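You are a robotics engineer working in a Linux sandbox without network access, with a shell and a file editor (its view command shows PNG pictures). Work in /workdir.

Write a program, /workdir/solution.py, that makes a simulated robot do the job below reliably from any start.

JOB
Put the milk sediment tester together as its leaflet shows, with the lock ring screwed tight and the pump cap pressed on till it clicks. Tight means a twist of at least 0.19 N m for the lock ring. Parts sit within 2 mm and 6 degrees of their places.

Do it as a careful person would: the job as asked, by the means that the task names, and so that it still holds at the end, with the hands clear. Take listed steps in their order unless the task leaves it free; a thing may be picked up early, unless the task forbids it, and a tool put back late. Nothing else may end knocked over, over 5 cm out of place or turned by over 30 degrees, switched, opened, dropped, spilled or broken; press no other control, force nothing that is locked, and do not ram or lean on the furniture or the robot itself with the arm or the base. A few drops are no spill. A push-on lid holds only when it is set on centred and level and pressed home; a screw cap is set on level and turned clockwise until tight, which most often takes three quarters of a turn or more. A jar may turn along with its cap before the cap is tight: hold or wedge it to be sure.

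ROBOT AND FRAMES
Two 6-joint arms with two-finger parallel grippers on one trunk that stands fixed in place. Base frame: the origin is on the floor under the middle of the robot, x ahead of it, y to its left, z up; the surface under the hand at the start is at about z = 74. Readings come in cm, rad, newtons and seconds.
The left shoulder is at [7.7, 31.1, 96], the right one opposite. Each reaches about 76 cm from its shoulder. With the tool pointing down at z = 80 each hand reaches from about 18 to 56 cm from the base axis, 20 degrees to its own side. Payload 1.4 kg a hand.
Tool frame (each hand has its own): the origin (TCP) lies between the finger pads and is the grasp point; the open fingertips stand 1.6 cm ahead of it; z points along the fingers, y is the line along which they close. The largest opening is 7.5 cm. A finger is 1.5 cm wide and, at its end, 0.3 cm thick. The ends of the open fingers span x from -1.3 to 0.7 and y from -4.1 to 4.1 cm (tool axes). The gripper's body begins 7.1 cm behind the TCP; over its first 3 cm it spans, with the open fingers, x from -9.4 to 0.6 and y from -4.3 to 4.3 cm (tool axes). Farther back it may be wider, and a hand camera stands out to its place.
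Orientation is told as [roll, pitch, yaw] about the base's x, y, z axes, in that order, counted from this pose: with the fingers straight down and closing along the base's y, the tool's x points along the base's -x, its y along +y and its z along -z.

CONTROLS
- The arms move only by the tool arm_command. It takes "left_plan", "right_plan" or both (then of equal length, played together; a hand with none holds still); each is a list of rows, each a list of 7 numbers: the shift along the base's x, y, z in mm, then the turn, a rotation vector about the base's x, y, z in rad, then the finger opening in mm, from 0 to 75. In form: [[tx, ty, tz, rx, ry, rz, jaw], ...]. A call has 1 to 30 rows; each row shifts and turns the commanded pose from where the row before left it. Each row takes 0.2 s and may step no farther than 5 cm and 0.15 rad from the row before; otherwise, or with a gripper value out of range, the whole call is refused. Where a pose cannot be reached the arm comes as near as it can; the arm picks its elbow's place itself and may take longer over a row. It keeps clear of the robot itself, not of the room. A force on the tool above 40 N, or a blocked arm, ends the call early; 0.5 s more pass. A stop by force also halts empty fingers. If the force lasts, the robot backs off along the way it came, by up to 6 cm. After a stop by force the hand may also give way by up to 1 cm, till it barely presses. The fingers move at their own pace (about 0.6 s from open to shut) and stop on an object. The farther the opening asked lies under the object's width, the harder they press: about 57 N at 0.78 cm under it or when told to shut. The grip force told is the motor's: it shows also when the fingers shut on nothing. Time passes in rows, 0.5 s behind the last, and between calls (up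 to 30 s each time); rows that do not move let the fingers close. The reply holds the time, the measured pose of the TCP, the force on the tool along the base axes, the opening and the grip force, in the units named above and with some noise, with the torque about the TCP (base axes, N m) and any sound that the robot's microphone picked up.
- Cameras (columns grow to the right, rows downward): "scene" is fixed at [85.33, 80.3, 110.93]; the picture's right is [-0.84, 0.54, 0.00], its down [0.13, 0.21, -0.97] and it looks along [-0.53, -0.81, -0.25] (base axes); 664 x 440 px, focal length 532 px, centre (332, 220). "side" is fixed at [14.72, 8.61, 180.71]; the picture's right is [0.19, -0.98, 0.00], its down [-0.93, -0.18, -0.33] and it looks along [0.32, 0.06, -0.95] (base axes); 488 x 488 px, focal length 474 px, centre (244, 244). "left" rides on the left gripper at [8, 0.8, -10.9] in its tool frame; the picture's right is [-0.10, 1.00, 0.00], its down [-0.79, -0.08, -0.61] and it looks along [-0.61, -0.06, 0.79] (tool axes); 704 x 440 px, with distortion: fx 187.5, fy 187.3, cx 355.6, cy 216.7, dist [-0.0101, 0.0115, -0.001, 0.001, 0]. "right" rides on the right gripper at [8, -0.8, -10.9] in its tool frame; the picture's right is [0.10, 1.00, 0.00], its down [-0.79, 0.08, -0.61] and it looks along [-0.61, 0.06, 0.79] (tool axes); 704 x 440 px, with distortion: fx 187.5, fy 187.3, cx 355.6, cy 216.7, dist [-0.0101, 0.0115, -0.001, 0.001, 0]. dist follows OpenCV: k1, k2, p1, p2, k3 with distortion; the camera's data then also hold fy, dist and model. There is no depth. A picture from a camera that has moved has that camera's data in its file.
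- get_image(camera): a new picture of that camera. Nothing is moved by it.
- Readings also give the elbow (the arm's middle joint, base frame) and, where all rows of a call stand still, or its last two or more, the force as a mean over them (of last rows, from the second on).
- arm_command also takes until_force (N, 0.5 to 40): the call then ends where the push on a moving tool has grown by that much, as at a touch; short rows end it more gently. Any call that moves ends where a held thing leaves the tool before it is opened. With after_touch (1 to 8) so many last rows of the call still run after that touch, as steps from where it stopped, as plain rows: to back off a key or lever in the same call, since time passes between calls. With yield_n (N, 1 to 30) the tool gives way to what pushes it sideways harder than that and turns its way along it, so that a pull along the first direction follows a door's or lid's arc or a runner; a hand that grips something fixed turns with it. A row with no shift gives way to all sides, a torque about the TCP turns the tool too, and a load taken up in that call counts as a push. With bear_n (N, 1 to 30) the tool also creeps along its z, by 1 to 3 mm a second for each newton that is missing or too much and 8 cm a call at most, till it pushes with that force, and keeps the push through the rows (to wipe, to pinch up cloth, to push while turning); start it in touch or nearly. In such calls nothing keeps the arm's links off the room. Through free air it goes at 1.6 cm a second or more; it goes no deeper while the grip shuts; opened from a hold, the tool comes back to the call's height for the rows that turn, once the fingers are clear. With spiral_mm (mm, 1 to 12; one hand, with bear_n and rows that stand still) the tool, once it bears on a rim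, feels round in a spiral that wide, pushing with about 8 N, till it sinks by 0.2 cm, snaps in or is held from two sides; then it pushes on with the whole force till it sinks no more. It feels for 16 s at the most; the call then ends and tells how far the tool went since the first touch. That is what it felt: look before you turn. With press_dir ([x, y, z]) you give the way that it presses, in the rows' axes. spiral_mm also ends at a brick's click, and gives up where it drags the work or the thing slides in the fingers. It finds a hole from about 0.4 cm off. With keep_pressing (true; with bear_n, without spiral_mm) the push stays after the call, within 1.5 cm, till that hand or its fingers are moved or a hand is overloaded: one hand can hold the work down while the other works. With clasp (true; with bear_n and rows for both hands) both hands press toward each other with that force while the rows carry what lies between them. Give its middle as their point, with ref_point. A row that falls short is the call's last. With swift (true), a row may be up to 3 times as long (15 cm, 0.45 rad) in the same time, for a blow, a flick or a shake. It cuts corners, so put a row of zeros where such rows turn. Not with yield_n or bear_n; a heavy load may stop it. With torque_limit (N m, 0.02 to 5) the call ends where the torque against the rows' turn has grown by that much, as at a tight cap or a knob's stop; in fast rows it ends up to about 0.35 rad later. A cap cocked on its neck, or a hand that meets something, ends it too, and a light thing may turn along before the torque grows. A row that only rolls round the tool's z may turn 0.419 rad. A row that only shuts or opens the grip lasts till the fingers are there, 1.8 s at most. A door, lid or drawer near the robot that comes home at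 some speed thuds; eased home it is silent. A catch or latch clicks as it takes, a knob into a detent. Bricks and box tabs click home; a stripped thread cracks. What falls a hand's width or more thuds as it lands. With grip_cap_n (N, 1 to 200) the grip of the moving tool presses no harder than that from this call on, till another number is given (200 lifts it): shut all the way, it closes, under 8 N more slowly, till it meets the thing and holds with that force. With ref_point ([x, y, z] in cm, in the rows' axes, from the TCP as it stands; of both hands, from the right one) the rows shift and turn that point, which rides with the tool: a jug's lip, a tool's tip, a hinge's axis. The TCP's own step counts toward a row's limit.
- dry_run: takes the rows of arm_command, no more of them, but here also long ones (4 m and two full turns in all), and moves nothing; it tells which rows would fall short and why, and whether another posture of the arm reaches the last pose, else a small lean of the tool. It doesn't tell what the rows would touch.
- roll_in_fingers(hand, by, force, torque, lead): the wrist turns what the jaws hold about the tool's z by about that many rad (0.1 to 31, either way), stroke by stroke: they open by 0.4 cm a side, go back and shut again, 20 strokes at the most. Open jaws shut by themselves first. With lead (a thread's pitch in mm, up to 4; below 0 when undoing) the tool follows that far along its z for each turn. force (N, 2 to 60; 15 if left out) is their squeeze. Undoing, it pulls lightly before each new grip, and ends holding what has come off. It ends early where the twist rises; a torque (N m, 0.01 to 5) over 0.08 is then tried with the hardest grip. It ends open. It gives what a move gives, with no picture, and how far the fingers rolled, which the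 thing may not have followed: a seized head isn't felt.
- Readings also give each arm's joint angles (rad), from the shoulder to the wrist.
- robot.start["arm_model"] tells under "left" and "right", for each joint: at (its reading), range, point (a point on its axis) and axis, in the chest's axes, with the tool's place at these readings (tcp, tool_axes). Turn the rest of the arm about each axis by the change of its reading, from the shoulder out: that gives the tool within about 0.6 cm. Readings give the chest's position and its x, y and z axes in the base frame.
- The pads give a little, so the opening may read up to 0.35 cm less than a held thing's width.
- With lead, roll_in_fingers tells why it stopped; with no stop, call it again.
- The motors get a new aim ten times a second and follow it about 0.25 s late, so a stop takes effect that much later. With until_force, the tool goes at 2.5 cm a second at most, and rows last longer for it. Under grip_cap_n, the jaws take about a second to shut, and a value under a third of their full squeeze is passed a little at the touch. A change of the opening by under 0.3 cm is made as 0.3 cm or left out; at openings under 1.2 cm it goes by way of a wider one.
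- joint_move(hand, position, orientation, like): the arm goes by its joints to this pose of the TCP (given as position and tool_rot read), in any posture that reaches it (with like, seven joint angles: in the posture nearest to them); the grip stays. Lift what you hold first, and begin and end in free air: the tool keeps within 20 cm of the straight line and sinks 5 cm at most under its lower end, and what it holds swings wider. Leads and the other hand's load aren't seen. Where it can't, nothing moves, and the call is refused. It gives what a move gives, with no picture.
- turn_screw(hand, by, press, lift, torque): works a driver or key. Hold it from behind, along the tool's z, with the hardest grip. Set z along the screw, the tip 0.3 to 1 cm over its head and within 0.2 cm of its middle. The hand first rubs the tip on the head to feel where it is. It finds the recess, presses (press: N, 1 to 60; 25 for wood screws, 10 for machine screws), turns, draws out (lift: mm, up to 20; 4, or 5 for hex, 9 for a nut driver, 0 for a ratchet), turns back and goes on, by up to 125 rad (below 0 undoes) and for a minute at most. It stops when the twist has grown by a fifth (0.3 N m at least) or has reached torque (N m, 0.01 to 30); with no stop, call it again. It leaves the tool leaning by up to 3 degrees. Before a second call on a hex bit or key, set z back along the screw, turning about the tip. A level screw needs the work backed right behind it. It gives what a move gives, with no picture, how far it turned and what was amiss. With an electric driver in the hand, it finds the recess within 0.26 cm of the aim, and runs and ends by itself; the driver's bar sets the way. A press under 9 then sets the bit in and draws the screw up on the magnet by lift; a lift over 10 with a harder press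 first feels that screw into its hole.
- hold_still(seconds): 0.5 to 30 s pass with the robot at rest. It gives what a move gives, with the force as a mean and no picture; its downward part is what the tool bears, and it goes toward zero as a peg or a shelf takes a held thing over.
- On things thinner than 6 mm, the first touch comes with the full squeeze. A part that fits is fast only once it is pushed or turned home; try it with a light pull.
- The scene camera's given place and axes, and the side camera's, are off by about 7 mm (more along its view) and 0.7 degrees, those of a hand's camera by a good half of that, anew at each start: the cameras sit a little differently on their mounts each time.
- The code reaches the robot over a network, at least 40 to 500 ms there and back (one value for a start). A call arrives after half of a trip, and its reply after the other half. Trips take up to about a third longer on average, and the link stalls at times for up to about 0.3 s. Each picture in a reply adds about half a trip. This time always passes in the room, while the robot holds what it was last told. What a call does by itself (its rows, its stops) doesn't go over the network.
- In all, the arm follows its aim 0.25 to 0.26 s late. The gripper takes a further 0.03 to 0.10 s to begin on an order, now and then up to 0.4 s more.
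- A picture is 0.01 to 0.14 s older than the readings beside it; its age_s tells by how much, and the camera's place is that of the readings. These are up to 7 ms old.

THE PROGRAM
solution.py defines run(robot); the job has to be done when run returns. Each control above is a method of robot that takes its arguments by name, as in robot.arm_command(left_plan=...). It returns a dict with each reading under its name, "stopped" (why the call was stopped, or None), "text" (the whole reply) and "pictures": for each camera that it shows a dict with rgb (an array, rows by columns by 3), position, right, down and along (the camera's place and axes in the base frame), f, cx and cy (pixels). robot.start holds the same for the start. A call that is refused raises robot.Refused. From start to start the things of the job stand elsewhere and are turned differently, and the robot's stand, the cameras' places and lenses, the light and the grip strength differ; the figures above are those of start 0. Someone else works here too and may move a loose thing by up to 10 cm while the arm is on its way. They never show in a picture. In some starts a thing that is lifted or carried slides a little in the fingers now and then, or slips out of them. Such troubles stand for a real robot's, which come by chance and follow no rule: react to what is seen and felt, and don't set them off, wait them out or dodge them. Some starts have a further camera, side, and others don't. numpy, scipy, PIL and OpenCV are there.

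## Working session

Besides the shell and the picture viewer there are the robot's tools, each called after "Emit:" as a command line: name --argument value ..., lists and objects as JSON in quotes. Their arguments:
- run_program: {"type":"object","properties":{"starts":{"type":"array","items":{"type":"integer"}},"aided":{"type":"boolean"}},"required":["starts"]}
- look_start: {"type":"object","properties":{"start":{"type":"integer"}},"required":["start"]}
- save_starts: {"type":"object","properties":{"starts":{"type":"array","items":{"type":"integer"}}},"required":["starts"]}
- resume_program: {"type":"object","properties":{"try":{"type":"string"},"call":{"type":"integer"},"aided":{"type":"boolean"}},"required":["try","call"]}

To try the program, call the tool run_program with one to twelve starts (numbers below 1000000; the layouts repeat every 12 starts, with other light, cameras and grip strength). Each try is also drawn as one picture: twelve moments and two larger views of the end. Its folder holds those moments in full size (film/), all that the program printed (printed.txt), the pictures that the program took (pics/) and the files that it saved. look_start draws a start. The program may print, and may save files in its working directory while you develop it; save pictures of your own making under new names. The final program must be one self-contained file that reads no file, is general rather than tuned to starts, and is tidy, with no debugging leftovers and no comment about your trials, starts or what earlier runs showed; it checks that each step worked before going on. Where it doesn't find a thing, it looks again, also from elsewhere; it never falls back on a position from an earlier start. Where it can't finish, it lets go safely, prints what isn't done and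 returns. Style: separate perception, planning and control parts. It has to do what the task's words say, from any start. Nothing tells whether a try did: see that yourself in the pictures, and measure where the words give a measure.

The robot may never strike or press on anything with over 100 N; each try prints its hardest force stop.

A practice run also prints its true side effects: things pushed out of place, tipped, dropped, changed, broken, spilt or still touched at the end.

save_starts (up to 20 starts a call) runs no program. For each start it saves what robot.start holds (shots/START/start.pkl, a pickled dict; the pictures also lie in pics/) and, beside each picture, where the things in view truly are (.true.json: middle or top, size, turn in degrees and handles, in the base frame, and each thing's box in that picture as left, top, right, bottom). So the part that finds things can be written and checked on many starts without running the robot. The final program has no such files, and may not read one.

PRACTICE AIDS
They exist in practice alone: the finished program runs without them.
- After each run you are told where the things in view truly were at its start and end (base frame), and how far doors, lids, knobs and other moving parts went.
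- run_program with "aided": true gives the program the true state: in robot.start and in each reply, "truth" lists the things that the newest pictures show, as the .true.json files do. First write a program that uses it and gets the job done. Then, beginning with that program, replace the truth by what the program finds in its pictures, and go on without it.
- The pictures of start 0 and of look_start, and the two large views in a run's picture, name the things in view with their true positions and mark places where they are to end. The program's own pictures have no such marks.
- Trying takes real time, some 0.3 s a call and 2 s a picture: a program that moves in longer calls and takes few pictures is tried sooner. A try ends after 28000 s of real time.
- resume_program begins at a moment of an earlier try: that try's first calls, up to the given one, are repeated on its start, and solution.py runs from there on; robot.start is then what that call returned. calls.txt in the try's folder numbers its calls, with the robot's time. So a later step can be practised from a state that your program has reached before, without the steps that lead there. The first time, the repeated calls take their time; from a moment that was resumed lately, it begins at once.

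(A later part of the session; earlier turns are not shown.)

```bash
cd /workdir/src; cat a_head.py c_percept.py
```

```text
"""Assembles the milk sediment tester with a two-armed robot.

Lengths are in cm and angles in rad, in a frame in which the bench top is level at z = BENCH.

  Models      shapes of the parts, the tester's foot and the gripper
  Perception  self-calibration of the arms, finding the parts, measuring their poses
  Planning    kinematics, clearances, choice of grasps and paths
  Control     guarded moves, picking, fitting, screwing, pressing, and the job's sequence
"""
import collections
import copy
import dataclasses
import functools
import itertools

import cv2
import numpy as np
from scipy.sparse.csgraph import dijkstra
from scipy.spatial import ConvexHull
from scipy.spatial.distance import cdist

BENCH = 74.0
HANDS = ("left", "right")
UP = np.array([0.0, 0.0, 1.0])
TOOL_DOWN = np.diag([-1.0, 1.0, -1.0])
deg = np.radians
norm = np.linalg.norm


def first(pair):
    return pair[0]


def unit(v):
    return v / np.maximum(norm(v, axis=-1, keepdims=True), 1e-12)


def rot(vector):
    return cv2.Rodrigues(np.asarray(vector, float))[0]


def rot_vector(R):
    v = np.array([R[2, 1] - R[1, 2], R[0, 2] - R[2, 0], R[1, 0] - R[0, 1]]) / 2
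    s, c = norm(v), (np.trace(R) - 1) / 2
    if c < -0.99:
        return cv2.Rodrigues(R)[0].ravel()
    return v * (np.arctan2(s, c) / s if s > 1e-9 else 1.0)


def rot_between(a, b):
    """The least rotation that takes the unit vector a to b."""
    v = np.cross(a, b)
    if norm(v) < 1e-9:
        return np.eye(3) if a @ b > 0 else rot(np.pi * unit(np.cross(a, [0.3, 1.0, 0.1])))
    return rot(unit(v) * np.arctan2(norm(v), a @ b))


def angle_between(a, b):
    return np.arctan2(norm(np.cross(a, b)), a @ b)


def orthonormal(M):
    u, _, vt = np.linalg.svd(M)
    return u @ vt


def axis_rot(k, angle):
    """The rotation about axis k (0, 1, 2 for x, y, z), for one angle or an array of them."""
    c, s, i, j = np.cos(angle), np.sin(angle), (k + 1) % 3, (k + 2) % 3
    R = np.zeros(np.shape(angle) + (3, 3))
    R[..., k, k], R[..., i, i], R[..., j, j], R[..., j, i], R[..., i, j] = 1, c, c, s, -s
    return R


def tool_axes(heading, tilt, lean=0.0):
    """Tool axes with the fingers tilted from straight down toward heading, and leaning sideways."""
    return axis_rot(2, heading) @ axis_rot(1, -tilt) @ axis_rot(0, lean) @ TOOL_DOWN


def heading_of(v):
    return np.arctan2(v[..., 1], v[..., 0])


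def level(heading):
    """The horizontal unit vector with this heading."""
    return axis_rot(2, heading)[..., 0]


def wrapped(angle):
    return (angle + np.pi) % (2 * np.pi) - np.pi


def combinations(*values):
    """Every combination of the given values, as one flat array for each of them."""
    return [a.ravel() for a in np.meshgrid(*values, indexing="ij")]


def lattice(reach, step, axes=np.eye(3)):
    ticks = np.arange(-round(reach / step), round(reach / step) + 1) * step
    return np.array(combinations(*[ticks] * len(axes))).T @ np.asarray(axes)


def times(R, v):
    return (R @ np.asarray(v, float)[..., None])[..., 0]


class Pose:
    """A rigid transform, or an array of them."""

    def __init__(self, p=(0, 0, 0), R=np.eye(3)):
        self.p, self.R = np.array(p, float), np.array(R, float)

    def __matmul__(self, other):
        return Pose(self.p + times(self.R, other.p), self.R @ other.R)

    def __getitem__(self, index):
        return Pose(self.p[index], self.R[index])

    @property
    def inverse(self):
        return Pose(-self.p @ self.R, self.R.T)

    @property
    def axis(self):
        return self.R[..., 2]

    def apply(self, X):
        if self.R.ndim == 2:
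            return np.asarray(X) @ self.R.T + self.p
        return X @ self.R.swapaxes(1, 2) + self.p[:, None]

    def local(self, X):
        return (np.asarray(X) - self.p) @ self.R

    def shifted(self, shift):
        return Pose(self.p + shift, self.R)

    def turned(self, R, about):
        return Pose(about + times(R, self.p - about), R @ self.R)

    def stepped(self, step):
        return Pose(self.p + step[:3], rot(step[3:]) @ self.R)

    def minus(self, other):
        """The step (shift, rotation vector) that leads from other to this pose."""
        return np.r_[self.p - other.p, rot_vector(self.R @ other.R.T)]


class Failure(Exception):
    """A step that did not work out."""


class DeadEnd(Exception):
    """A state from which the job can't be finished."""


# ======================================================================================
# Perception: pictures and the fitting of shapes to their edges
# ======================================================================================

class Estimate:
    """A pose to be refined, with what was believed of it before."""
    size = 6

    def __init__(self, pose):
        self.pose, self.prior, self.information = pose, None, None

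    def believe(self, shift, turn, axes=np.eye(3), pose=None):
        """Take pose (else the present one) as a prior, with these deviations along and about the axes."""
        frame = np.kron(np.eye(2), axes)
        self.prior = pose or self.pose
        self.information = frame * np.r_[np.broadcast_to(shift, 3), np.broadcast_to(turn, 3)] ** -2.0 @ frame.T
        return self

    def error(self):
        return self.pose.minus(self.prior)

    def step(self, delta):
        self.pose = self.pose.stepped(delta)


class Body(Estimate):
    def __init__(self, shape, pose):
        super().__init__(pose)
        self.shape = shape

    def hides(self, X, eye):
        return self.shape.hides(self.pose.local(X), self.pose.local(eye))

    def gap(self, X):
        return self.shape.gap(self.pose.local(X))


class View(Estimate):
    """A picture with the pose of its camera (x right, y down, z along)."""
    blockers = ()

    def __init__(self, picture):
        axes = orthonormal(np.array([picture["right"], picture["down"], picture["along"]], float).T)
        super().__init__(Pose(picture["position"], axes))
        self.rgb = np.ascontiguousarray(picture["rgb"], np.uint8)
        self.focal = np.array([picture["f"], picture.get("fy", picture["f"])], float)
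        self.centre = np.array([picture["cx"], picture["cy"]], float)
        self.dist = np.array(picture.get("dist", np.zeros(5)), float)

    def image(self):
        return self.rgb.astype(np.float32)

    def field(self):
        return np.dstack([edge_field(self.image), line_field(self.image)])

    def bench_colour(self):
        X = lattice(1, 0.05, [(14, 0, 0), (0, 36, 0)]) + (47, -4, BENCH)
        colours = self.sample(self.project(X[self.sees(X)]), method=cv2.INTER_LINEAR) if self.sees(X).any() else self.image[0]
        green = colours[:, 1] > 1.05 * np.maximum(colours[:, 0], colours[:, 2])
        return np.median(colours[green] if green.sum() > 20 else colours, 0) + 1

    def project(self, X):
        P = self.pose.local(X)
        z = np.maximum(P[..., 2], 0.05)
        x, y = P[..., 0] / z, P[..., 1] / z
        k1, k2, p1, p2, k3 = self.dist
        r2 = np.minimum(x * x + y * y, 5.0)
        k = 1 + r2 * (k1 + r2 * (k2 + r2 * k3))
        u = x * k + 2 * p1 * x * y + p2 * (r2 + 2 * x * x)
        v = y * k + 2 * p2 * x * y + p1 * (r2 + 2 * y * y)
        return np.stack([u, v], -1) * self.focal + self.centre

    def normalised(self, pixels):
        K = np.array([[self.focal[0], 0, self.centre[0]], [0, self.focal[1], self.centre[1]], [0, 0, 1]])
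        points = np.asarray(pixels, float).reshape(-1, 1, 2)
        return cv2.undistortPointsIter(points, K, self.dist, None, None, (3, 30, 1e-9)).reshape(-1, 2)

    def frames(self, X, border=4):
        uv, (rows, columns) = self.project(X), self.rgb.shape[:2]
        inside = (uv > border).all(-1) & (uv < [columns - 1 - border, rows - 1 - border]).all(-1)
        return inside & (self.pose.local(X)[..., 2] > 1.0)

    def sees(self, X, scene=()):
        """Which points lie in the picture and are hidden neither by a hand nor by the scene."""
        seen = self.frames(X)
        for thing in [*self.blockers, *scene]:
            if seen.any():
                seen[seen] = ~thing.hides(X[seen], self.pose.p)
        return seen

    def pixel_size(self, X):
        return max(self.pose.local(X)[2], 0.4 * norm(X - self.pose.p)) / self.focal[0]

    def sample(self, uv, image=None, method=cv2.INTER_CUBIC):
        image = self.image if image is None else image
        flat = uv.reshape(-1, 2).clip(-99, 9999).astype(np.float32)
        grid = np.r_[flat, np.zeros((-len(flat) % 256, 2), np.float32)].reshape(-1, 256, 2)
        values = cv2.remap(image, grid, None, method, borderMode=cv2.BORDER_REPLICATE)
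        return values.reshape(grid.shape[0] * 256, -1)[:len(flat)].reshape(*uv.shape[:-1], -1)


def edge_field(image, blur=0.9, faint=0.16):
    """Per pixel the direction of the edge as (cos 2a, sin 2a), fading to zero where there is none."""
    smooth = cv2.GaussianBlur(np.sqrt(image.clip(min=0) + 10), (0, 0), blur)
    gx, gy = cv2.Sobel(smooth, -1, 1, 0, scale=0.125), cv2.Sobel(smooth, -1, 0, 1, scale=0.125)
    xx, yy, xy = (gx * gx).sum(2), (gy * gy).sum(2), (gx * gy).sum(2)
    energy = xx + yy + 1e-9
    gain = 1 / (energy + faint * np.sqrt(energy) + faint ** 2 / 2)
    return np.dstack([(xx - yy) * gain, 2 * xy * gain])


def line_field(image, blur=0.8, faint=0.04):
    """The same for thin dark lines."""
    smooth = cv2.GaussianBlur(np.sqrt(image.mean(2) + 10), (0, 0), blur)
    xx, yy, xy = (cv2.Sobel(smooth, -1, *order, scale=0.25) for order in ((2, 0), (0, 2), (1, 1)))
    strength = np.hypot(xx - yy, 2 * xy)
    gain = (xx + yy > 0) * strength / (strength ** 2 + faint ** 2)
    return np.dstack([(xx - yy) * gain, 2 * xy * gain])


class Outline:
    """The edges of a body that a view should show."""

    def __init__(self, view, body, scene=(), spacing=2.0):
        eye = body.pose.local(view.pose.p)
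        rows = body.shape.edges(eye, spacing * view.pixel_size(body.pose.p))
        if len(rows):
            rows = rows[view.sees(body.pose.apply(rows[:, :3]), [b for b in scene if b is not body])]
        self.view, self.body, self.spacing = view, body, spacing
        self.points, self.tangents, self.kind, self.weight, self.label = rows[:, :3], rows[:, 3:6], *rows[:, 6:].T

    def place(self):
        """The samples in the world, their pixels and their normals in the picture."""
        X = self.body.pose.apply(self.points)
        uv = self.view.project(X)
        t = unit(self.view.project(X + 0.01 * self.tangents @ self.body.pose.R.T) - uv)
        return X, uv, np.c_[t[:, 1], -t[:, 0]]

    def support(self, shifts=None):
        """Sum of the picture's agreement with the samples, for each shift of the body, and its most."""
        shifts = np.zeros((1, 3)) if shifts is None else shifts
        if not len(self.points):
            return np.zeros(len(shifts)), 0.0
        X, uv, n = self.place()
        weight = self.weight / (1 - cdist(uv, uv) / self.spacing).clip(min=0).sum(1)  # a rim seen edge-on counts only once
        field = self.view.sample(self.view.project(X + shifts[:, None]), self.view.field, cv2.INTER_LINEAR)
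        wanted = np.c_[n[:, 0] ** 2 - n[:, 1] ** 2, 2 * n[:, 0] * n[:, 1]] * weight[:, None]
        wanted = np.hstack([wanted * (self.kind == kind)[:, None] for kind in (STEP, DARK_LINE)])
        return field.reshape(len(shifts), -1) @ wanted.ravel().astype(np.float32), weight.sum()

    def cede(self, rival):
        """Give up the samples that fall on the edges of another outline."""
        if len(self.points) and len(rival.points):
            (_, uv, n), (_, rival_uv, rival_n) = self.place(), rival.place()
            across = n @ rival_uv.T - (n * uv).sum(1)[:, None]
            self.weight = self.weight * ~((cdist(uv, rival_uv) < 2.5) & (np.abs(across) < 1.1) & (np.abs(n @ rival_n.T) > 0.95)).any(1)

    def search(self, reach):
        """Look across each sample, up to reach pixels, for the picture's edge."""
        _, uv, n = self.place()
        s = np.arange(-reach - 3.0, reach + 3.01, 0.5)
        along = np.c_[-n[:, 1], n[:, 0]]
        pixels = uv[:, None, None] + s[:, None, None] * n[:, None, None] + np.array([-1, 0, 1])[:, None] * along[:, None, None]
        profile = self.view.sample(pixels).mean(2)
        x = np.arange(-4, 5) * 0.5
        bell = np.exp(-x * x / (2 * 0.65 ** 2))
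        slope = x * bell / (x * x * bell).sum()
        trough = (x * x - (x * x * bell).sum() / bell.sum()) * bell
        windows = np.lib.stride_tricks.sliding_window_view(profile, 9, axis=1)
        response = np.where(self.kind[:, None] == DARK_LINE,
                            (windows.mean(2) @ (4 * trough / np.abs(trough).sum())).clip(min=0),
                            norm(windows @ slope, axis=2))
        s, before, here, after = s[5:-5], response[:, :-2], response[:, 1:-1], response[:, 2:]
        peak = (here >= before) & (here > after)
        merit = peak * np.sqrt(here) * np.exp(-0.5 * (s / (0.6 * reach + 0.3)) ** 2)
        i, k = np.arange(len(uv)), merit.argmax(1)
        bend = np.minimum(before[i, k] - 2 * here[i, k] + after[i, k], -1e-6)
        offset = s[k] + 0.25 * ((before[i, k] - after[i, k]) / bend).clip(-1, 1)
        strength = here[i, k] * peak[i, k]
        self.found = uv + offset[:, None] * n
        self.trust = self.weight * strength ** 2 / (strength ** 2 + 9.0 ** 2)
        self.scale = 0.3 * reach + 0.05

    def misses(self):
        _, uv, n = self.place()
        return ((self.found - uv) * n).sum(1)

    def linearise(self):
        X, uv, n = self.place()
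        miss = ((self.found - uv) * n).sum(1)
        a = np.stack([((self.view.project(X + 0.01 * e) - uv) * n).sum(1) for e in np.eye(3)], 1) / 0.01
        w = np.sqrt(self.trust / (1 + (miss / self.scale) ** 2) ** 2) / 0.6
        J = np.c_[a, np.cross(X - self.body.pose.p, a), -a, -np.cross(X - self.view.pose.p, a)] * w[:, None]
        return [self.body, self.view], J.T @ J, -J.T @ (miss * w)


def solve_step(free, factors):
    """One Gauss-Newton step on the free estimates; gives the covariance of each."""
    ends = np.cumsum([e.size for e in free])
    span = {id(e): np.arange(end - e.size, end) for e, end in zip(free, ends)}
    H, g = 1e-4 * np.eye(ends[-1]), np.zeros(ends[-1])
    for e in free:
        if e.information is not None:
            H[np.ix_(span[id(e)], span[id(e)])] += e.information
            g[span[id(e)]] += e.information @ e.error()
    for factor in factors:
        members, Hf, gf = factor.linearise()
        index = np.concatenate([span.get(id(e), np.full(e.size, -1)) for e in members])
        own = np.flatnonzero(index >= 0)
        H[np.ix_(index[own], index[own])] += Hf[np.ix_(own, own)]
        g[index[own]] += gf[own]
    covariance = np.linalg.inv(H)
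    delta = -covariance @ g
    for e in free:
        e.step(delta[span[id(e)]])
        e.covariance = covariance[np.ix_(span[id(e)], span[id(e)])]


def fit(views, bodies, free, reaches=(3, 2, 1.5), scene=(), factors=()):
    """Move the free views and bodies until the bodies' edges lie on those in the pictures."""
    scene = [*bodies, *(b for b in scene if b not in bodies)]
    outlines = []
    for k, reach in enumerate(reaches):
        if k == 0 or reaches[k - 1] > 2:
            outlines = [Outline(v, b, scene) for v in views for b in bodies]
            outlines = [o for o in outlines if len(o.points) > 3]
        for outline in outlines:
            outline.search(reach)
        for _ in range(3):
            solve_step(free, [*outlines, *factors])
    return outlines


def agreement(views, body, scene=(), shifts=None):
    """How well the pictures bear out a body's edges (about 0 to 0.8), and on how many samples."""
    results = [Outline(v, body, scene, 3.0).support(shifts) for v in views]
    count = sum(r[1] for r in results)
    score = sum(r[0] for r in results) / (count + 5.0)
    return (score[0] if shifts is None else score), count
```

```bash
cd /workdir/src; cat e_find.py
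```

```text
# ======================================================================================
# Perception: finding the foot and the parts
# ======================================================================================

class Colour:
    """A colour as logarithms of red/green, blue/green and brightness, each relative to the bench's."""

    def __init__(self, usual, spread):
        self.usual, self.spread = np.array(usual), np.array(spread)

    def likeness(self, view, X, shaded=False):
        rgb = (view.sample(view.project(X), method=cv2.INTER_LINEAR) + 1) / view.bench_colour
        found = np.log(np.stack([rgb[..., 0] / rgb[..., 1], rgb[..., 2] / rgb[..., 1], rgb.mean(-1)], -1))
        miss = (found - self.usual) / self.spread
        if shaded:
            miss = 0.6 * np.dstack([miss[..., 0], miss[..., 1], miss[..., 2].clip(min=0)])[0]
        return np.exp(-0.125 * (miss ** 2).sum(-1) ** 2)

    def votes(self, views, X, scene=(), shaded=False):
        """How alike the views that see each point find it, from 0 to 1. shaded: be lenient, as near a hand."""
        seen = np.array([view.sees(X, scene) for view in views])
        votes = (np.array([self.likeness(view, X, shaded) for view in views]) * seen).sum(0) / (seen.sum(0) + 0.5)
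        return np.where(seen.any(0), votes, 0.2 * shaded)


TEAL = Colour((-0.42, 0.14, -0.55), (0.2, 0.08, 0.5))
WHITE = Colour((0.17, 0.09, 0.45), (0.06, 0.05, 0.24))
GLASSY = Colour((0.15, 0.09, 0.3), (0.06, 0.05, 0.3))
CREAM = Colour((0.2, -0.02, 0.53), (0.06, 0.045, 0.18))
BLUE = Colour((-0.45, 0.92, -0.7), (0.45, 0.35, 0.7))
BRASS = Colour((0.32, -1.25, -0.6), (0.17, 0.55, 0.9))
RED = Colour((1.15, -0.1, -0.5), (0.3, 0.2, 0.6))
BARE = Colour((0, 0, 0), (0.06, 0.06, 0.35))
FLAT = np.eye(3)[:2]  # the level directions


def spread_axes(tilts, count):
    """Directions at these tilts from upright, count of them for each."""
    tilt, heading = combinations(deg(tilts), np.arange(count) * 2 * np.pi / count)
    return level(heading) * np.sin(tilt)[:, None] + np.outer(np.cos(tilt), UP)


class Part(Body):
    """A loose part of the tester; its pose is None while it is not known."""

    def __init__(self, name, shape, seat, grip, gates, colour, core, clarity, usual_axes=(UP,)):
        super().__init__(shape, None)
        self.name, self.grip, self.gates, self.colour, self.usual_axes = name, grip, gates, colour, usual_axes
        self.seat = seat  # how high over the bench its foot is in the finished tester
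        self.core = core  # (r, z) of the circle on which its colour shows best
        self.clarity = clarity  # the agreement that its edges usually reach
        self.probes = core[0] * level(np.arange(12) * np.pi / 6) + core[1] * UP
        if shape is BARREL:  # its glass shows best when it lies, its flange when it stands
            self.probes[1::2] = np.outer(np.linspace(3, 8.5, 6), UP)
        self.symmetric = shape in (SIEVE, SEAL, PAD)
        self.in_hand = None  # its pose in the tool's frame, while it is held
        self.doubt = 0.6  # how far off that may be
        self.last_seen = None  # where to begin a search for it
        # How far off the tester's axis it may seem; this grows with each centring, to allow for errors in measuring.
        self.tolerance = {BARREL: 0.22, LOCK: 0.22, CAP: 0.35}.get(shape, 0.17)
        self.to_fasten = shape in (LOCK, CAP)

    @property
    def middle(self):
        return self.pose.apply(UP * self.shape.height / 2)

    @property
    def room_under_fingers(self):
        """How far the held part can sink into an opening before the fingertips come to its rim."""
        return self.in_hand.local(Gripper.REACH)[:, 2].min()

    def pinch(self, in_hand):
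        """At this pose in the tool's frame: the point of its axis that is most between the fingers, and how far it is out of them."""
        X = in_hand.apply(np.outer(np.linspace(0, self.shape.height, 30), UP))
        beyond = (X @ Gripper.GRASP[:, :3].T - Gripper.GRASP[:, 3]).max(1).clip(min=0)
        return X[beyond < beyond.min() + 0.05].mean(0), beyond.min()

    def overhang(self, opening):
        """How far its axis is out of the fingers, by their opening: once it has slid out, they close on a chord."""
        return np.sqrt(self.grip.width / 2 * max(self.grip.width - 0.15 - opening, 0))

    def flipped(self):
        return self.pose.turned(rot(np.pi * self.pose.R[:, 0]), self.middle)

    def heart(self, axis):
        """The point, from its origin, round which its colour shows best when its axis points this way."""
        return axis * (self.shape.height / 2 if self.shape is BARREL and axis[2] < 0.7 else self.core[1])

    def posed(self, spot, axis):
        return Body(self.shape, Pose(spot - self.heart(axis), rot_between(UP, axis)))

    def merits(self, views, bodies, scene, shaded=False):
        """How well the pictures bear out that the part is each of the bodies: about 1 if so, under 0.5 if not.

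        Edges that the things around account for are no evidence.
        """
        near = [thing for thing in scene if min(thing.gap(body.pose.p) for body in bodies) < self.shape.height + 5]
        rivals = [[Outline(view, thing, scene) for thing in near] for view in views]
        merits = []
        for body in bodies:
            score, count = 0.0, 5.0
            for view, others in zip(views, rivals):
                outline = Outline(view, body, scene, 3.0)
                count += 0.25 * outline.support()[1]
                for other in others:
                    outline.cede(other)
                support, weight = outline.support()
                score, count = score + support[0], count + 0.75 * weight
            screens = [*scene, Body(COLLAR, body.pose)] if self.shape is CAP else scene
            colour = self.colour.votes(views, body.pose.apply(self.probes), screens, shaded).mean()
            merits.append(score / count / self.clarity * (1 if self.shape is SIEVE else min(0.3 + 2.5 * colour, 1)))  # the sieve mirrors the room
        return merits

    def merit(self, views, scene):
        return self.merits(views, [self], scene, shaded=True)[0]

    def matches(self, views, poses, shifts, scene, freedom, shaded=True, count=4, admit=bool):
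        """Slide and fit the part from each of the poses; gives (merit, pose) for the most promising admitted outcomes."""
        peaks = []
        for pose in poses:
            score = agreement(views, Body(self.shape, pose), scene, shifts)[0]
            for _ in range(3):
                k = score.argmax()
                peaks.append((score[k], Body(self.shape, pose.shifted(shifts[k]))))
                score[norm(shifts - shifts[k], axis=1) < 0.55] = -1
        bodies = list(itertools.islice((body for _, body in sorted(peaks, key=first, reverse=True) if admit(body.pose)), count))
        for body in bodies:
            fit(views, [body], [body.believe(*freedom)], (3, 2, 1.5), scene)
        return list(zip(self.merits(views, bodies, scene, shaded), (body.pose for body in bodies))) if bodies else []


def parts_in_order():
    """The parts in the order in which the leaflet has them fitted."""
    return [
        Part("drain insert", INSERT, 5.8, Grip(4.48, 8, 0.55, 1.35, 30, 0.3), [Gate(FOOT, NECK_TOP, 1.05)], WHITE, (1.6, 1.8), 0.57),
        Part("sieve disc", SIEVE, 7.7, Grip(3.46, 6, 0.28, 0.62, 25), [Gate(INSERT, 2.3, 0.28)], WHITE, (1, 0.6), 0.6),
        Part("seal ring", SEAL, 8.1, Grip(4.42, 5.5, 0.55, 0.4, 30), [Gate(SIEVE, 1.0, 0.48)], BLUE, (2.03, 0.7), 0.68),
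        Part("filter pad", PAD, 8.7, Grip(3.33, 2.5, 0.17, 0.21, 15), [Gate(SEAL, 1.4, 0.1)], CREAM, (1, 0.25), 0.75),
        Part("tester barrel", BARREL, 9.1, Grip(3.7, 10, 0.9, 6, 45, 4.8), [Gate(SEAL, 1.4, 0.27, 0.1)], GLASSY, (1.8, 0.5), 0.46),
        Part("lock ring", LOCK, 6.05, Grip(5.7, 20, 0.9, 2.9, 57, 2.9),
             [Gate(BARREL, 10, 1.5, 0.2), Gate(BARREL, 10, 1.5, 0.08, 4), Gate(BARREL, 0.8, 1, 0.1), Gate(FOOT, NECK_TOP, 0.35)],
             BRASS, (2.5, 2.5), 0.68),
        Part("pump cap", CAP, 18.0, Grip(4.8, 15, 0.9, 0, 60, 6.0), [Gate(BARREL, 10, 0.95, 0.08)], RED, (1.5, 5.39), 0.62, spread_axes([90], 24)),
    ]


def lowest(body):
    """The height of a turned body's lowest point."""
    rims = np.array([(r, z) for r, *ends in body.shape.drums for z in ends])
    rise = body.pose.axis[2]
    heights = rims[:, 1] * rise - rims[:, 0] * np.sqrt(max(1 - rise ** 2, 0))
    if body.shape.ball:
        heights = np.append(heights, body.shape.ball[1] * rise - np.interp(rise ** 2, (0, 1), body.shape.ball[::2]))
    return body.pose.p[2] + heights.min()


def surface_points(shape):
    round_it = level(np.arange(10) * np.pi / 5)
    rings = [r * round_it + UP * z for r, z0, z1 in shape.drums for z in np.linspace(z0, z1, 2 + int((z1 - z0) / 2))]
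    if shape.ball:
        rings.append(UP * shape.ball[1] + np.array(shape.ball)[[0, 0, 2]] * spread_axes([20, 55, 90], 8))
    return np.vstack(rings)


def colour_spots(views, colour, radius, area, heights, count, admit=len):
    """The likeliest middles of a circle of this colour. area: (pose, half sizes) of a level rectangle."""
    step, (frame, half) = 0.3, area
    ticks = [np.arange(-h, h + step, step) for h in half]
    flat = frame.apply(np.array(combinations(*ticks, [0.0])).T) * (1, 1, 0)
    seen = np.array([view.sees(flat + UP * np.mean(heights)) for view in views])
    r = step * np.hypot(*np.meshgrid(*[np.arange(-18, 19)] * 2))
    circle, round_it = (np.exp(-0.5 * ((r - at) / 0.3) ** 2) for at in (radius, radius + 1.7))
    spots = []
    for z in heights:
        X = flat + UP * z
        votes = (np.array([colour.likeness(view, X) for view in views]) * seen).sum(0) / (seen.sum(0) + 1)
        merit = cv2.filter2D((votes ** 2).reshape(len(ticks[0]), -1), -1, circle / circle.sum() - 1.5 * round_it / round_it.sum())
        peaks = np.flatnonzero((merit >= cv2.dilate(merit, np.ones((5, 5)))) & (merit > 0.003))
        spots += [(merit.flat[k], X[k]) for k in peaks]
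    chosen = []
    for _, spot in sorted(spots, key=first, reverse=True):
        if len(chosen) < count and all(norm(spot - other) > 1.8 for other in chosen) and admit(spot):
            chosen.append(spot)
    return chosen


def best_views(views, point, scene, count):
    """The views that show the surroundings of a point largest and clearest."""
    X = point + lattice(1.5, 1.5)
    worth = np.array([view.sees(X, scene).mean() ** 2 / norm(view.pose.p - point) for view in views])
    return [views[k] for k in np.argsort(-worth)[:count] if worth[k] > 0]


def slide_to_best(views, bodies, shifts, scene=()):
    """Move each body by the shift at which the pictures agree most with it; gives the best bodies first."""
    scores = []
    for body in bodies:
        score = agreement(views, body, scene, shifts)[0]
        body.pose = body.pose.shifted(shifts[score.argmax()])
        scores.append(score.max())
    return [bodies[k] for k in np.argsort(scores)[::-1]]


def find_foot(views):
    """The tester's foot and its tray, or None."""
    for spot in colour_spots(views, TEAL, 3.2, (Pose((52, 0, 0)), (26, 40)), [BENCH + 3.5], 4):
        near = best_views(views, spot, (), 8)
        turns = heading_of(spot) + deg(np.arange(-90, 90, 5))
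        guesses = [Body(FOOT, Pose((*spot[:2], BENCH), axis_rot(2, turn))) for turn in turns]
        guesses = slide_to_best(near, guesses, lattice(2.1, 0.3, FLAT))[:3]
        for foot in guesses:
            fit(near, [foot], [foot.believe(1, (0.01, 0.01, 0.1))], (4, 3, 2))
        foot = max(guesses, key=lambda guess: agreement(near, guess)[0])
        if agreement(near, foot)[0] > 0.4:
            sides = [Body(TRAY, foot.pose @ Pose(R=axis_rot(2, turn)) @ TRAY_BESIDE_FOOT) for turn in (0, np.pi)]
            tray = slide_to_best(views, sides, lattice(2.1, 0.3, FLAT), [foot])[0]
            fit(views, [tray], [tray.believe(1, (0.01, 0.01, 0.1))], (3, 2), [foot])
            foot.pose = foot.pose @ Pose(R=axis_rot(2, np.pi * sides.index(tray)))
            return foot, tray
    return None


def find_leaflet(points, foot):
    """The board that leans behind the foot, from spots on its print, with the space behind it. Or None."""
    P = foot.pose.local(points)
    P = P[(P[:, 0] > 6) & (P[:, 0] < 45) & (np.abs(P[:, 1]) < 45) & (P[:, 2] > 1) & (P[:, 2] < 32)]
    turns, leans = combinations(deg(np.arange(-30, 31, 1.5)), deg(np.arange(0, 50, 1.5)))
    axes = axis_rot(2, turns) @ axis_rot(1, leans)
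    counts = np.array([np.convolve(np.histogram(P @ R[:, 0], 250, (0, 50))[0], np.ones(3), "same") for R in axes])
    k, depth = np.unravel_index(counts.argmax(), counts.shape)
    on = P @ axes[k]
    on = on[np.abs(on[:, 0] - 0.2 * (depth + 0.5)) < 0.5]
    if len(on) < 30:
        return None
    left, right = np.percentile(on[:, 1], (2, 98))
    depth = np.median(on[:, 0])
    board = Block((8, max(right - left + 6, 2 * LEAFLET_WIDTH - (right - left) - 6), 32), 0.1, 0)
    return Body(board, foot.pose @ Pose(R=axes[k]) @ Pose((depth + 4, (left + right) / 2, depth * np.tan(leans[k]) - 1)))


def find_clutter(views, foot):
    """Points beside the work place at which something stands on the bench."""
    ticks = np.arange(37, 64, 0.7)
    X = foot.pose.apply(np.array(combinations(np.arange(-22, 23, 0.7), np.r_[ticks, -ticks], [0.0])).T)
    seen = np.array([view.sees(X) for view in views])
    bare = seen & (np.array([BARE.likeness(view, X) for view in views]) > 0.5)
    return X[(bare.sum(0) < 2) & (seen.sum(0) > 1)]


def hover(body, scene):
    """How far a body's lowest point is over the nearest flat top that lies under it: the bench's, the tray's or the foot's."""
    under = (body.pose.apply(surface_points(body.shape)) + body.pose.apply(UP * body.shape.height / 2)) / 2 * (1, 1, 0)
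    tops = [z for thing in scene for z in FLAT_TOPS.get(thing.shape, ()) if thing.gap(under + UP * (BENCH + z - 0.2)).min() < 0.3]
    return min(lowest(body) - BENCH - np.array([0, *tops]), key=abs)


def plausibility(part, pose, scene):
    """1 for a pose in which the part can be at rest, less for one without support, 0 for one inside something."""
    body = Body(part.shape, pose)
    outline = part.shape.outline
    corners = [r * level(np.arange(10) * np.pi / 5) + z * UP for r, z in (*outline, *(outline + np.roll(outline, 1, 0)) / 2)]
    points = pose.apply(np.vstack([surface_points(part.shape), part.probes, *corners]))
    touched = [thing for thing in scene if thing.gap(points).min() < 0.4]
    tester = [thing for thing in touched if isinstance(thing, Part) and thing.pose.p[2] > BENCH + 5]
    if lowest(body) < BENCH - 0.5 or any(thing.gap(points).min() < -0.4 for thing in touched if thing not in tester):
        return 0
    if tester:
        sunk = norm((pose.p - tester[0].pose.p)[:2]) < 1.5 and lowest(body) < BENCH + part.seat - 0.3
        return float(not sunk and all(thing.hides(pose.apply(part.probes), pose.p + 50 * UP).mean() <= 0.6 for thing in tester))
    tilt = angle_between(pose.axis, UP)
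    steady = min(tilt, np.pi - tilt, abs(tilt - np.pi / 2)) < deg(8)
    support = 1 - np.clip(abs(hover(body, scene)) - 0.15, 0, 0.3) if steady or touched else 0.7
    return max(support, 0.9 * any(isinstance(thing, Part) or thing.shape is FOOT for thing in touched))


def find_part(part, views, area, scene, clutter, hints=(), heights=()):
    """Search the area for the part: at rest in its usual attitude, at rest in any, and then anyhow. Gives (merit, pose)."""

    def has_room(spot):
        return (norm((clutter - spot)[:, :2], axis=1) < 3).sum() < 5

    def plausible(pose):
        return all(has_room(pose.apply(UP * z)) for z in np.linspace(0, part.shape.height, 3)) and plausibility(part, pose, scene)

    def match(spot, axes, shifts):
        near = best_views(views, spot, scene, 6)
        bodies = [part.posed(spot, axis) for axis in axes if near]
        poses = [body.pose if shifts[:, 2].any() else body.pose.shifted(-hover(body, scene) * UP) for body in bodies]
        found = part.matches(near, poses, shifts, scene, (0.5, 0.1), False, 3 + len(poses) // 20, plausible)
        evidence = sum(min(25 / norm(view.pose.p - spot), 1) ** 2 for view in near)  # few or far views are easily fooled
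        return [(merit * min(0.55 + 0.3 * evidence, 1) * plausible(pose), pose) for merit, pose in found]

    tilts, density = (range(12, 91, 13), 30) if part.symmetric else (range(15, 181, 15), 24)
    anyhow = np.vstack([UP, *(spread_axes([tilt], max(1, round(density * np.sin(deg(tilt))))) for tilt in tilts)])
    usual = -lowest(part.posed(np.zeros(3), part.usual_axes[0]))
    spots = colour_spots(views, part.colour, part.core[0], area, BENCH + np.array([usual, 2.5, *heights]), 10,
                         lambda spot: has_room(spot) and all(thing.gap(spot) > 0.1 for thing in scene))
    trials = [*((hint, anyhow, lattice(3.4, 0.2, FLAT)) for hint in hints if part.symmetric),
              *((spot, spread_axes([92], 72), lattice(3.25, 0.25, FLAT)) for spot in (*spots[:3], *hints) if hints and part.shape is BARREL),
              *((spot, part.usual_axes, lattice(1.8, 0.15, FLAT)) for spot in spots),
              *((spot, anyhow, lattice(1.2, 0.2, FLAT)) for spot in spots[:2]),
              *((spot, anyhow, lattice(1.05, 0.35)) for spot in (*hints, *spots[:2]))]
    best = 0, None
    for trial in trials:
        best = max([best, *match(*trial)], key=first)
        if best[0] > 0.85:
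            return best
    if best[0] > 0.4:
        pose = best[1]
        best = max([best, *match(pose.p + part.heart(pose.axis), spread_axes([7, 14, 22], 8) @ pose.R.T, lattice(0.6, 0.15))], key=first)
    return best
```

```bash
cd /workdir/src; cat e_state.py
```

```text
# ======================================================================================
# Perception: keeping track of the work place
# ======================================================================================

class WorkPlace:
    """What is known of the bench, kept up to date from the hands' pictures."""

    def __init__(self):
        self.parts, self.stack = parts_in_order(), []
        self.foot = self.tray = self.leaflet = self.clutter = None
        self.borders = {1: 39.0, -1: 39.0}  # how far to the foot's left and right the bench is taken to be free

    @property
    def things(self):
        return [self.foot, self.tray, *(part for part in self.parts if part.pose is not None)]

    @property
    def sieve_post(self):
        return self.tray.pose.apply(2.3 * UP)

    @property
    def next_part(self):
        """The part that is to be fitted or fastened next; None when the tester is complete."""
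        return next((part for part in self.parts if part not in self.stack or part.to_fasten), None)

    def others(self, part):
        return [thing for thing in self.things if thing is not part]

    def thing(self, shape):
        return next(thing for thing in self.things if thing.shape is shape)

    def at_turn_of(self, part):
        """The work place as it will be when all that comes before this part has been fitted."""
        later = copy.copy(self)
        later.stack = [copy.copy(earlier) for earlier in self.parts[:self.parts.index(part)]]
        for earlier in later.stack:
            earlier.pose = self.seat_of(earlier)
        later.parts = later.stack + self.parts[len(later.stack):]
        return later

    def seat_of(self, part):
        return self.foot.pose.shifted(UP * part.seat)

    def middle_of(self, gate):
        """The point to aim at: the middle of the gate, moved within its play toward the tester's axis."""
        middle = self.thing(gate.mate).pose.apply(UP * gate.height)
        inward = (self.foot.pose.p - middle) * (1, 1, 0)
        return middle + unit(inward) * min(0.6 * norm(inward), 0.6 * gate.play)

    def is_near_tester(self, point):
        return point is not None and norm((point - self.foot.pose.p)[:2]) < 8

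    def is_on_tester(self, part):
        offset = part.middle - self.foot.pose.p
        return norm(offset[:2]) < 2.5 and offset[2] > 5.5

    def is_lodged(self, part):
        """Whether the pad has sunk into the seal, where the fingers can't take it."""
        offset = part.pose.p - self.seat_of(part).p
        return part.shape is PAD and norm(offset[:2]) < 0.8 and -0.3 < offset[2] < 0.65

    def is_caught(self, part):
        """Whether a part lies threaded on the drain tube, which is closed at both ends."""
        offset = self.foot.pose.local(part.middle) - DRAIN
        return norm(offset[:2]) < part.shape.outline[:, 0].min() - 0.2 and offset[2] < 2

    def calibrate(self, views):
        """Learn the arms' errors from what the views share, and find the foot and what stands round it."""
        errors = list({id(view.errors): view.errors for view in views}.values())
        matches = [m for m in (Matches(a, b, 0.25) for a, b in itertools.combinations(views, 2)) if len(m) >= 12]
        for _ in range(8):
            solve_step([*views, *errors], [*matches, *views])
        found = find_foot(views)
        if found is None:
            return False
        for body in found:
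            body.believe((5, 5, 0.02), (0.001, 0.001, 0.1), pose=Pose((*body.pose.p[:2], BENCH), axis_rot(2, heading_of(body.pose.R[:, 0]))))
        fit(views, found, [*views, *errors, *found], (3, 2, 2, 1.5), factors=[*matches, *views])
        for one in errors:
            one.keep()
        self.foot, self.tray = found
        self.leaflet = find_leaflet(np.vstack([m.points() for m in matches]), self.foot)
        self.clutter = find_clutter(views, self.foot)
        return True

    def register(self, views, free=(), reaches=(3, 2, 1.5), learn=False):
        """Refine the views by the foot and what stands on it, together with the free bodies."""
        errors = [view.errors for view in views if learn]
        fixed = [body for body in (self.foot, self.tray, *self.stack) if body not in free]
        fit(views, [*fixed, *free], [*views, *errors, *free], reaches, self.things, views)
        for one in errors:
            one.keep()
        for view in views:
            view.errors.note_play(view)

    def locate(self, views, learn=False):
        """Register fresh views, which the arms' readings may have placed some millimetres off."""
        shifts = lattice(0.75, 0.15)
        for view in views:
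            scores, counts = zip(*(Outline(view, body, self.things, 3.0).support(shifts) for body in (self.foot, self.tray, *self.stack)))
            view.pose = view.pose.shifted(-shifts[np.argmax(sum(scores) / (sum(counts) + 50) - 0.15 * (shifts ** 2).sum(1))])
        self.register(views, learn=learn)

    def search(self, part, views, sure=0.75):
        """Look for a part all over the work place. Gives the best match, which it takes if its merit is over sure."""
        scene = [thing for thing in (*self.others(part), self.leaflet) if thing is not None]
        hints = [] if part.last_seen is None else [part.last_seen]
        heights = [5.2, part.seat + part.core[1]] if hints else []
        if part.shape is SIEVE and all(norm(hint - self.sieve_post) > 1 for hint in hints):
            hints.append(self.sieve_post)
        area = self.foot.pose @ Pose((-2, 0, 0)), (20, 38 if part.last_seen is None else 56)
        merit, pose = find_part(part, views, area, scene, self.clutter, hints, heights)
        part.pose = pose if merit > sure else None
        return merit, pose

    def lose(self, part):
        """Note that a part is not where it was thought to be, nor is anything that stood on it."""
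        for lost in self.stack[self.stack.index(part):] if part in self.stack else [part]:
            lost.last_seen, lost.pose = lost.middle, None
        self.stack = [member for member in self.stack if member.pose is not None]

    def widen_for(self, part):
        """Where a part has rolled out to the side, allow the hand a little more room beyond it."""
        across = self.foot.pose.local(part.pose.apply(surface_points(part.shape)))[:, 1]
        side = 1 if across.mean() > 0 else -1
        extent = (side * across).max()
        self.borders[side] = max(self.borders[side], min(max(self.borders[side], extent) + 1.5, extent + 6))

    def expect_at_rest(self, part):
        """Take as the prior of a loose part that it lies flat on something, where it nearly does."""
        plumb = np.sign(part.pose.axis[2]) * UP
        flat = angle_between(part.pose.axis, plumb) < deg(9)
        pose = part.pose.turned(rot_between(part.pose.axis, plumb), part.middle) if flat else part.pose
        drop = hover(Body(part.shape, pose), self.things)
        drop = drop if abs(drop) < 0.7 else 0
        return part.believe((0.5, 0.5, 0.03 if drop and flat else 0.1), 0.004 if flat else 0.04, pose=pose.shifted(-drop * UP))

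    def in_sight(self, part, views, points):
        """The share of these points of a part that the best of the views shows."""
        return max(view.sees(part.pose.apply(points), self.others(part)).mean() for view in views)

    def track(self, part, views, reach=0.6, learn=False):
        """Follow up a loose part near where it was; tells whether it is there, for all that the views show."""
        before, scene = part.pose, self.others(part)
        self.locate(views)
        if self.in_sight(part, views, surface_points(part.shape)) < 0.35:
            return True
        shifts = (lattice(reach, 0.15, FLAT) + lattice(0.3, 0.15, [UP])[:, None]).reshape(-1, 3)
        rolled = deg([0, 4, -4, 8, -8, 12, -12]) if abs(before.axis[2]) < 0.3 and reach > 0.5 else [0]
        found = part.matches(views, [before.turned(axis_rot(2, turn), part.middle) for turn in rolled], shifts, scene, (0.3, 0.01))
        part.pose = max(found, key=lambda match: match[0] - 0.1 * norm(match[1].p - before.p))[1]
        if part.symmetric and part.pose.axis[2] < -0.3:
            part.pose = part.flipped()
        elif part.shape in (INSERT, LOCK) and reach > 1:  # from afar, their two ends look much alike
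            merit, pose = max(part.matches(views, [part.flipped()], lattice(0.3, 0.15), scene, (0.3, 0.01)), key=first)
            if merit > part.merit(views, scene) + 0.05:
                part.pose = pose
        self.register(views, [self.expect_at_rest(part)], learn=learn)
        if part.merit(views, scene) > 0.42:
            return True
        part.pose = before
        return False

    def track_held(self, part, views):
        """Measure a held part and the top of the stack; tells whether it is there. The first view is the holding hand's."""
        scene = self.others(part)
        part.pose = views[0].tool @ part.in_hand
        self.locate(views)
        tool, pinch, overhang = views[0].tool, part.pinch(part.in_hand)[0], part.overhang(2 * views[0].gripper.half)
        expected, pivot = tool @ part.in_hand.shifted(pinch * (0, -1, 0)), tool.apply(pinch)
        swung = [expected.turned(rot(angle * tool.R[:, 1]), pivot) for angle in deg([0, 4, -4, 9, -9, 17, -17, 28, -28])]
        freedom = (0.12, 0.03 + 0.01 * part.grip.low, 0.12), (0.015, 0.05, 0.015), tool.R

        def is_held(pose):
            return -0.33 < part.pinch(tool.inverse @ pose)[1] - overhang < min(0.4, 0.2 + 0.25 * part.shape.height)

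        def worth(match):
            slide, swing = norm(match[1].apply(expected.local(pivot)) - pivot), angle_between(match[1].axis, expected.axis)
            return match[0] - 0.4 * slide / (1 + slide) - 0.3 * swing if is_held(match[1]) else -1

        found = [(0, expected), *part.matches(views, swung[:5], lattice(part.doubt, 0.15, tool.R.T[::2]), scene, freedom)]
        part.pose = max(found, key=worth)[1]
        if min(part.merit(views[:1], scene), part.merit(views, scene)) < 0.65 or not is_held(part.pose):
            cants = deg([0, 5, -5]) if part.symmetric else [0]  # a flat part can sit askew between the fingertips
            canted = [pose.turned(rot(cant * np.cross(tool.R[:, 1], pose.axis)), pivot) for pose in swung for cant in cants]
            found += part.matches(views, canted, lattice(1.5 + overhang, 0.15, tool.R.T[::2]), scene, freedom, count=6, admit=is_held)
            part.pose = max(found, key=worth)[1]
        self.register(views, [part.believe(*freedom), *self.stack[-4:]], (2, 1.5))
        if part.merit(views, scene) < 0.28 or not is_held(part.pose):
            return False
        part.in_hand, part.doubt = views[0].tool.inverse @ part.pose, 0.15 if len(views) > 1 else 0.6
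        return True

    def add_to_stack(self, part):
        """Take it that a part sits level on the stack, about where it was measured."""
        offset = (part.pose.p - self.seat_of(part).p) * (1, 1, part.shape in (LOCK, CAP))
        part.pose = self.seat_of(part).shifted(offset)
        self.stack.append(part.believe((0.03, 0.03, 0.01), 0.008 if part.shape is BARREL else 0.002))

    def inspect(self, part, views):
        """Measure a part that was let go on the stack; gives the merit of the best match."""
        scene, part.pose = self.others(part), None
        self.locate(views)
        seat = self.seat_of(part)
        poses = [Pose(seat.p + 0.5 * UP, rot_between(UP, axis)) for axis in (UP, *spread_axes([12], 6))]
        shifts = (lattice(0.3, 0.15, FLAT) + lattice(0.6, 0.15, [UP])[:, None]).reshape(-1, 3)
        anyhow = max(part.matches(views, poses, shifts, scene, (0.15, 0.05)), key=first)
        seated = part.matches(views, [seat], np.zeros((1, 3)), scene, ((0.08, 0.08, 0.02), 0.01), count=1)[0]
        merit, part.pose = seated if seated[0] > anyhow[0] - 0.08 else anyhow
        self.register(views, [part.believe(0.08, 0.015), *self.stack[-4:]], (2, 1.5))
        return merit if part.pose.p[2] > seat.p[2] - 0.3 else 0

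    def check_stack(self, views):
        """Make sure, as far as the views show it, that the part that was fitted last is still in its place."""
        for top in self.stack[-1:]:
            if agreement(views, top, self.things)[1] > 20 and top.merit(views, self.others(top)) < 0.3:
                self.lose(top)
                raise Failure(f"the {top.name} is no longer in its place")

    def missing(self, view):
        """The loose parts whose places are in plain sight and don't show their colour."""

        def is_missing(part):
            probes = part.pose.apply(part.probes) + lattice(0.6, 0.6, FLAT)[:, None]
            return (self.in_sight(part, [view], surface_points(part.shape)) > 0.9
                    and max(part.colour.likeness(view, X, shaded=True).mean() for X in probes) < 0.15)

        return [part for part in self.parts if part.pose is not None and part not in self.stack and part.shape is not SIEVE and is_missing(part)]

    def fault_of(self, part):
        """What is wrong with the way a part sits on the stack, if anything."""
        offset = part.pose.p - self.seat_of(part).p
        if offset[2] > {LOCK: 0.85, CAP: 0.4}.get(part.shape, 0.15) or angle_between(part.pose.axis, UP) > deg(4.5):
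            return "it does not sit properly"
        if norm(offset[:2]) > part.tolerance:
            part.tolerance += 0.02
            return "it is off centre"
        return None
```

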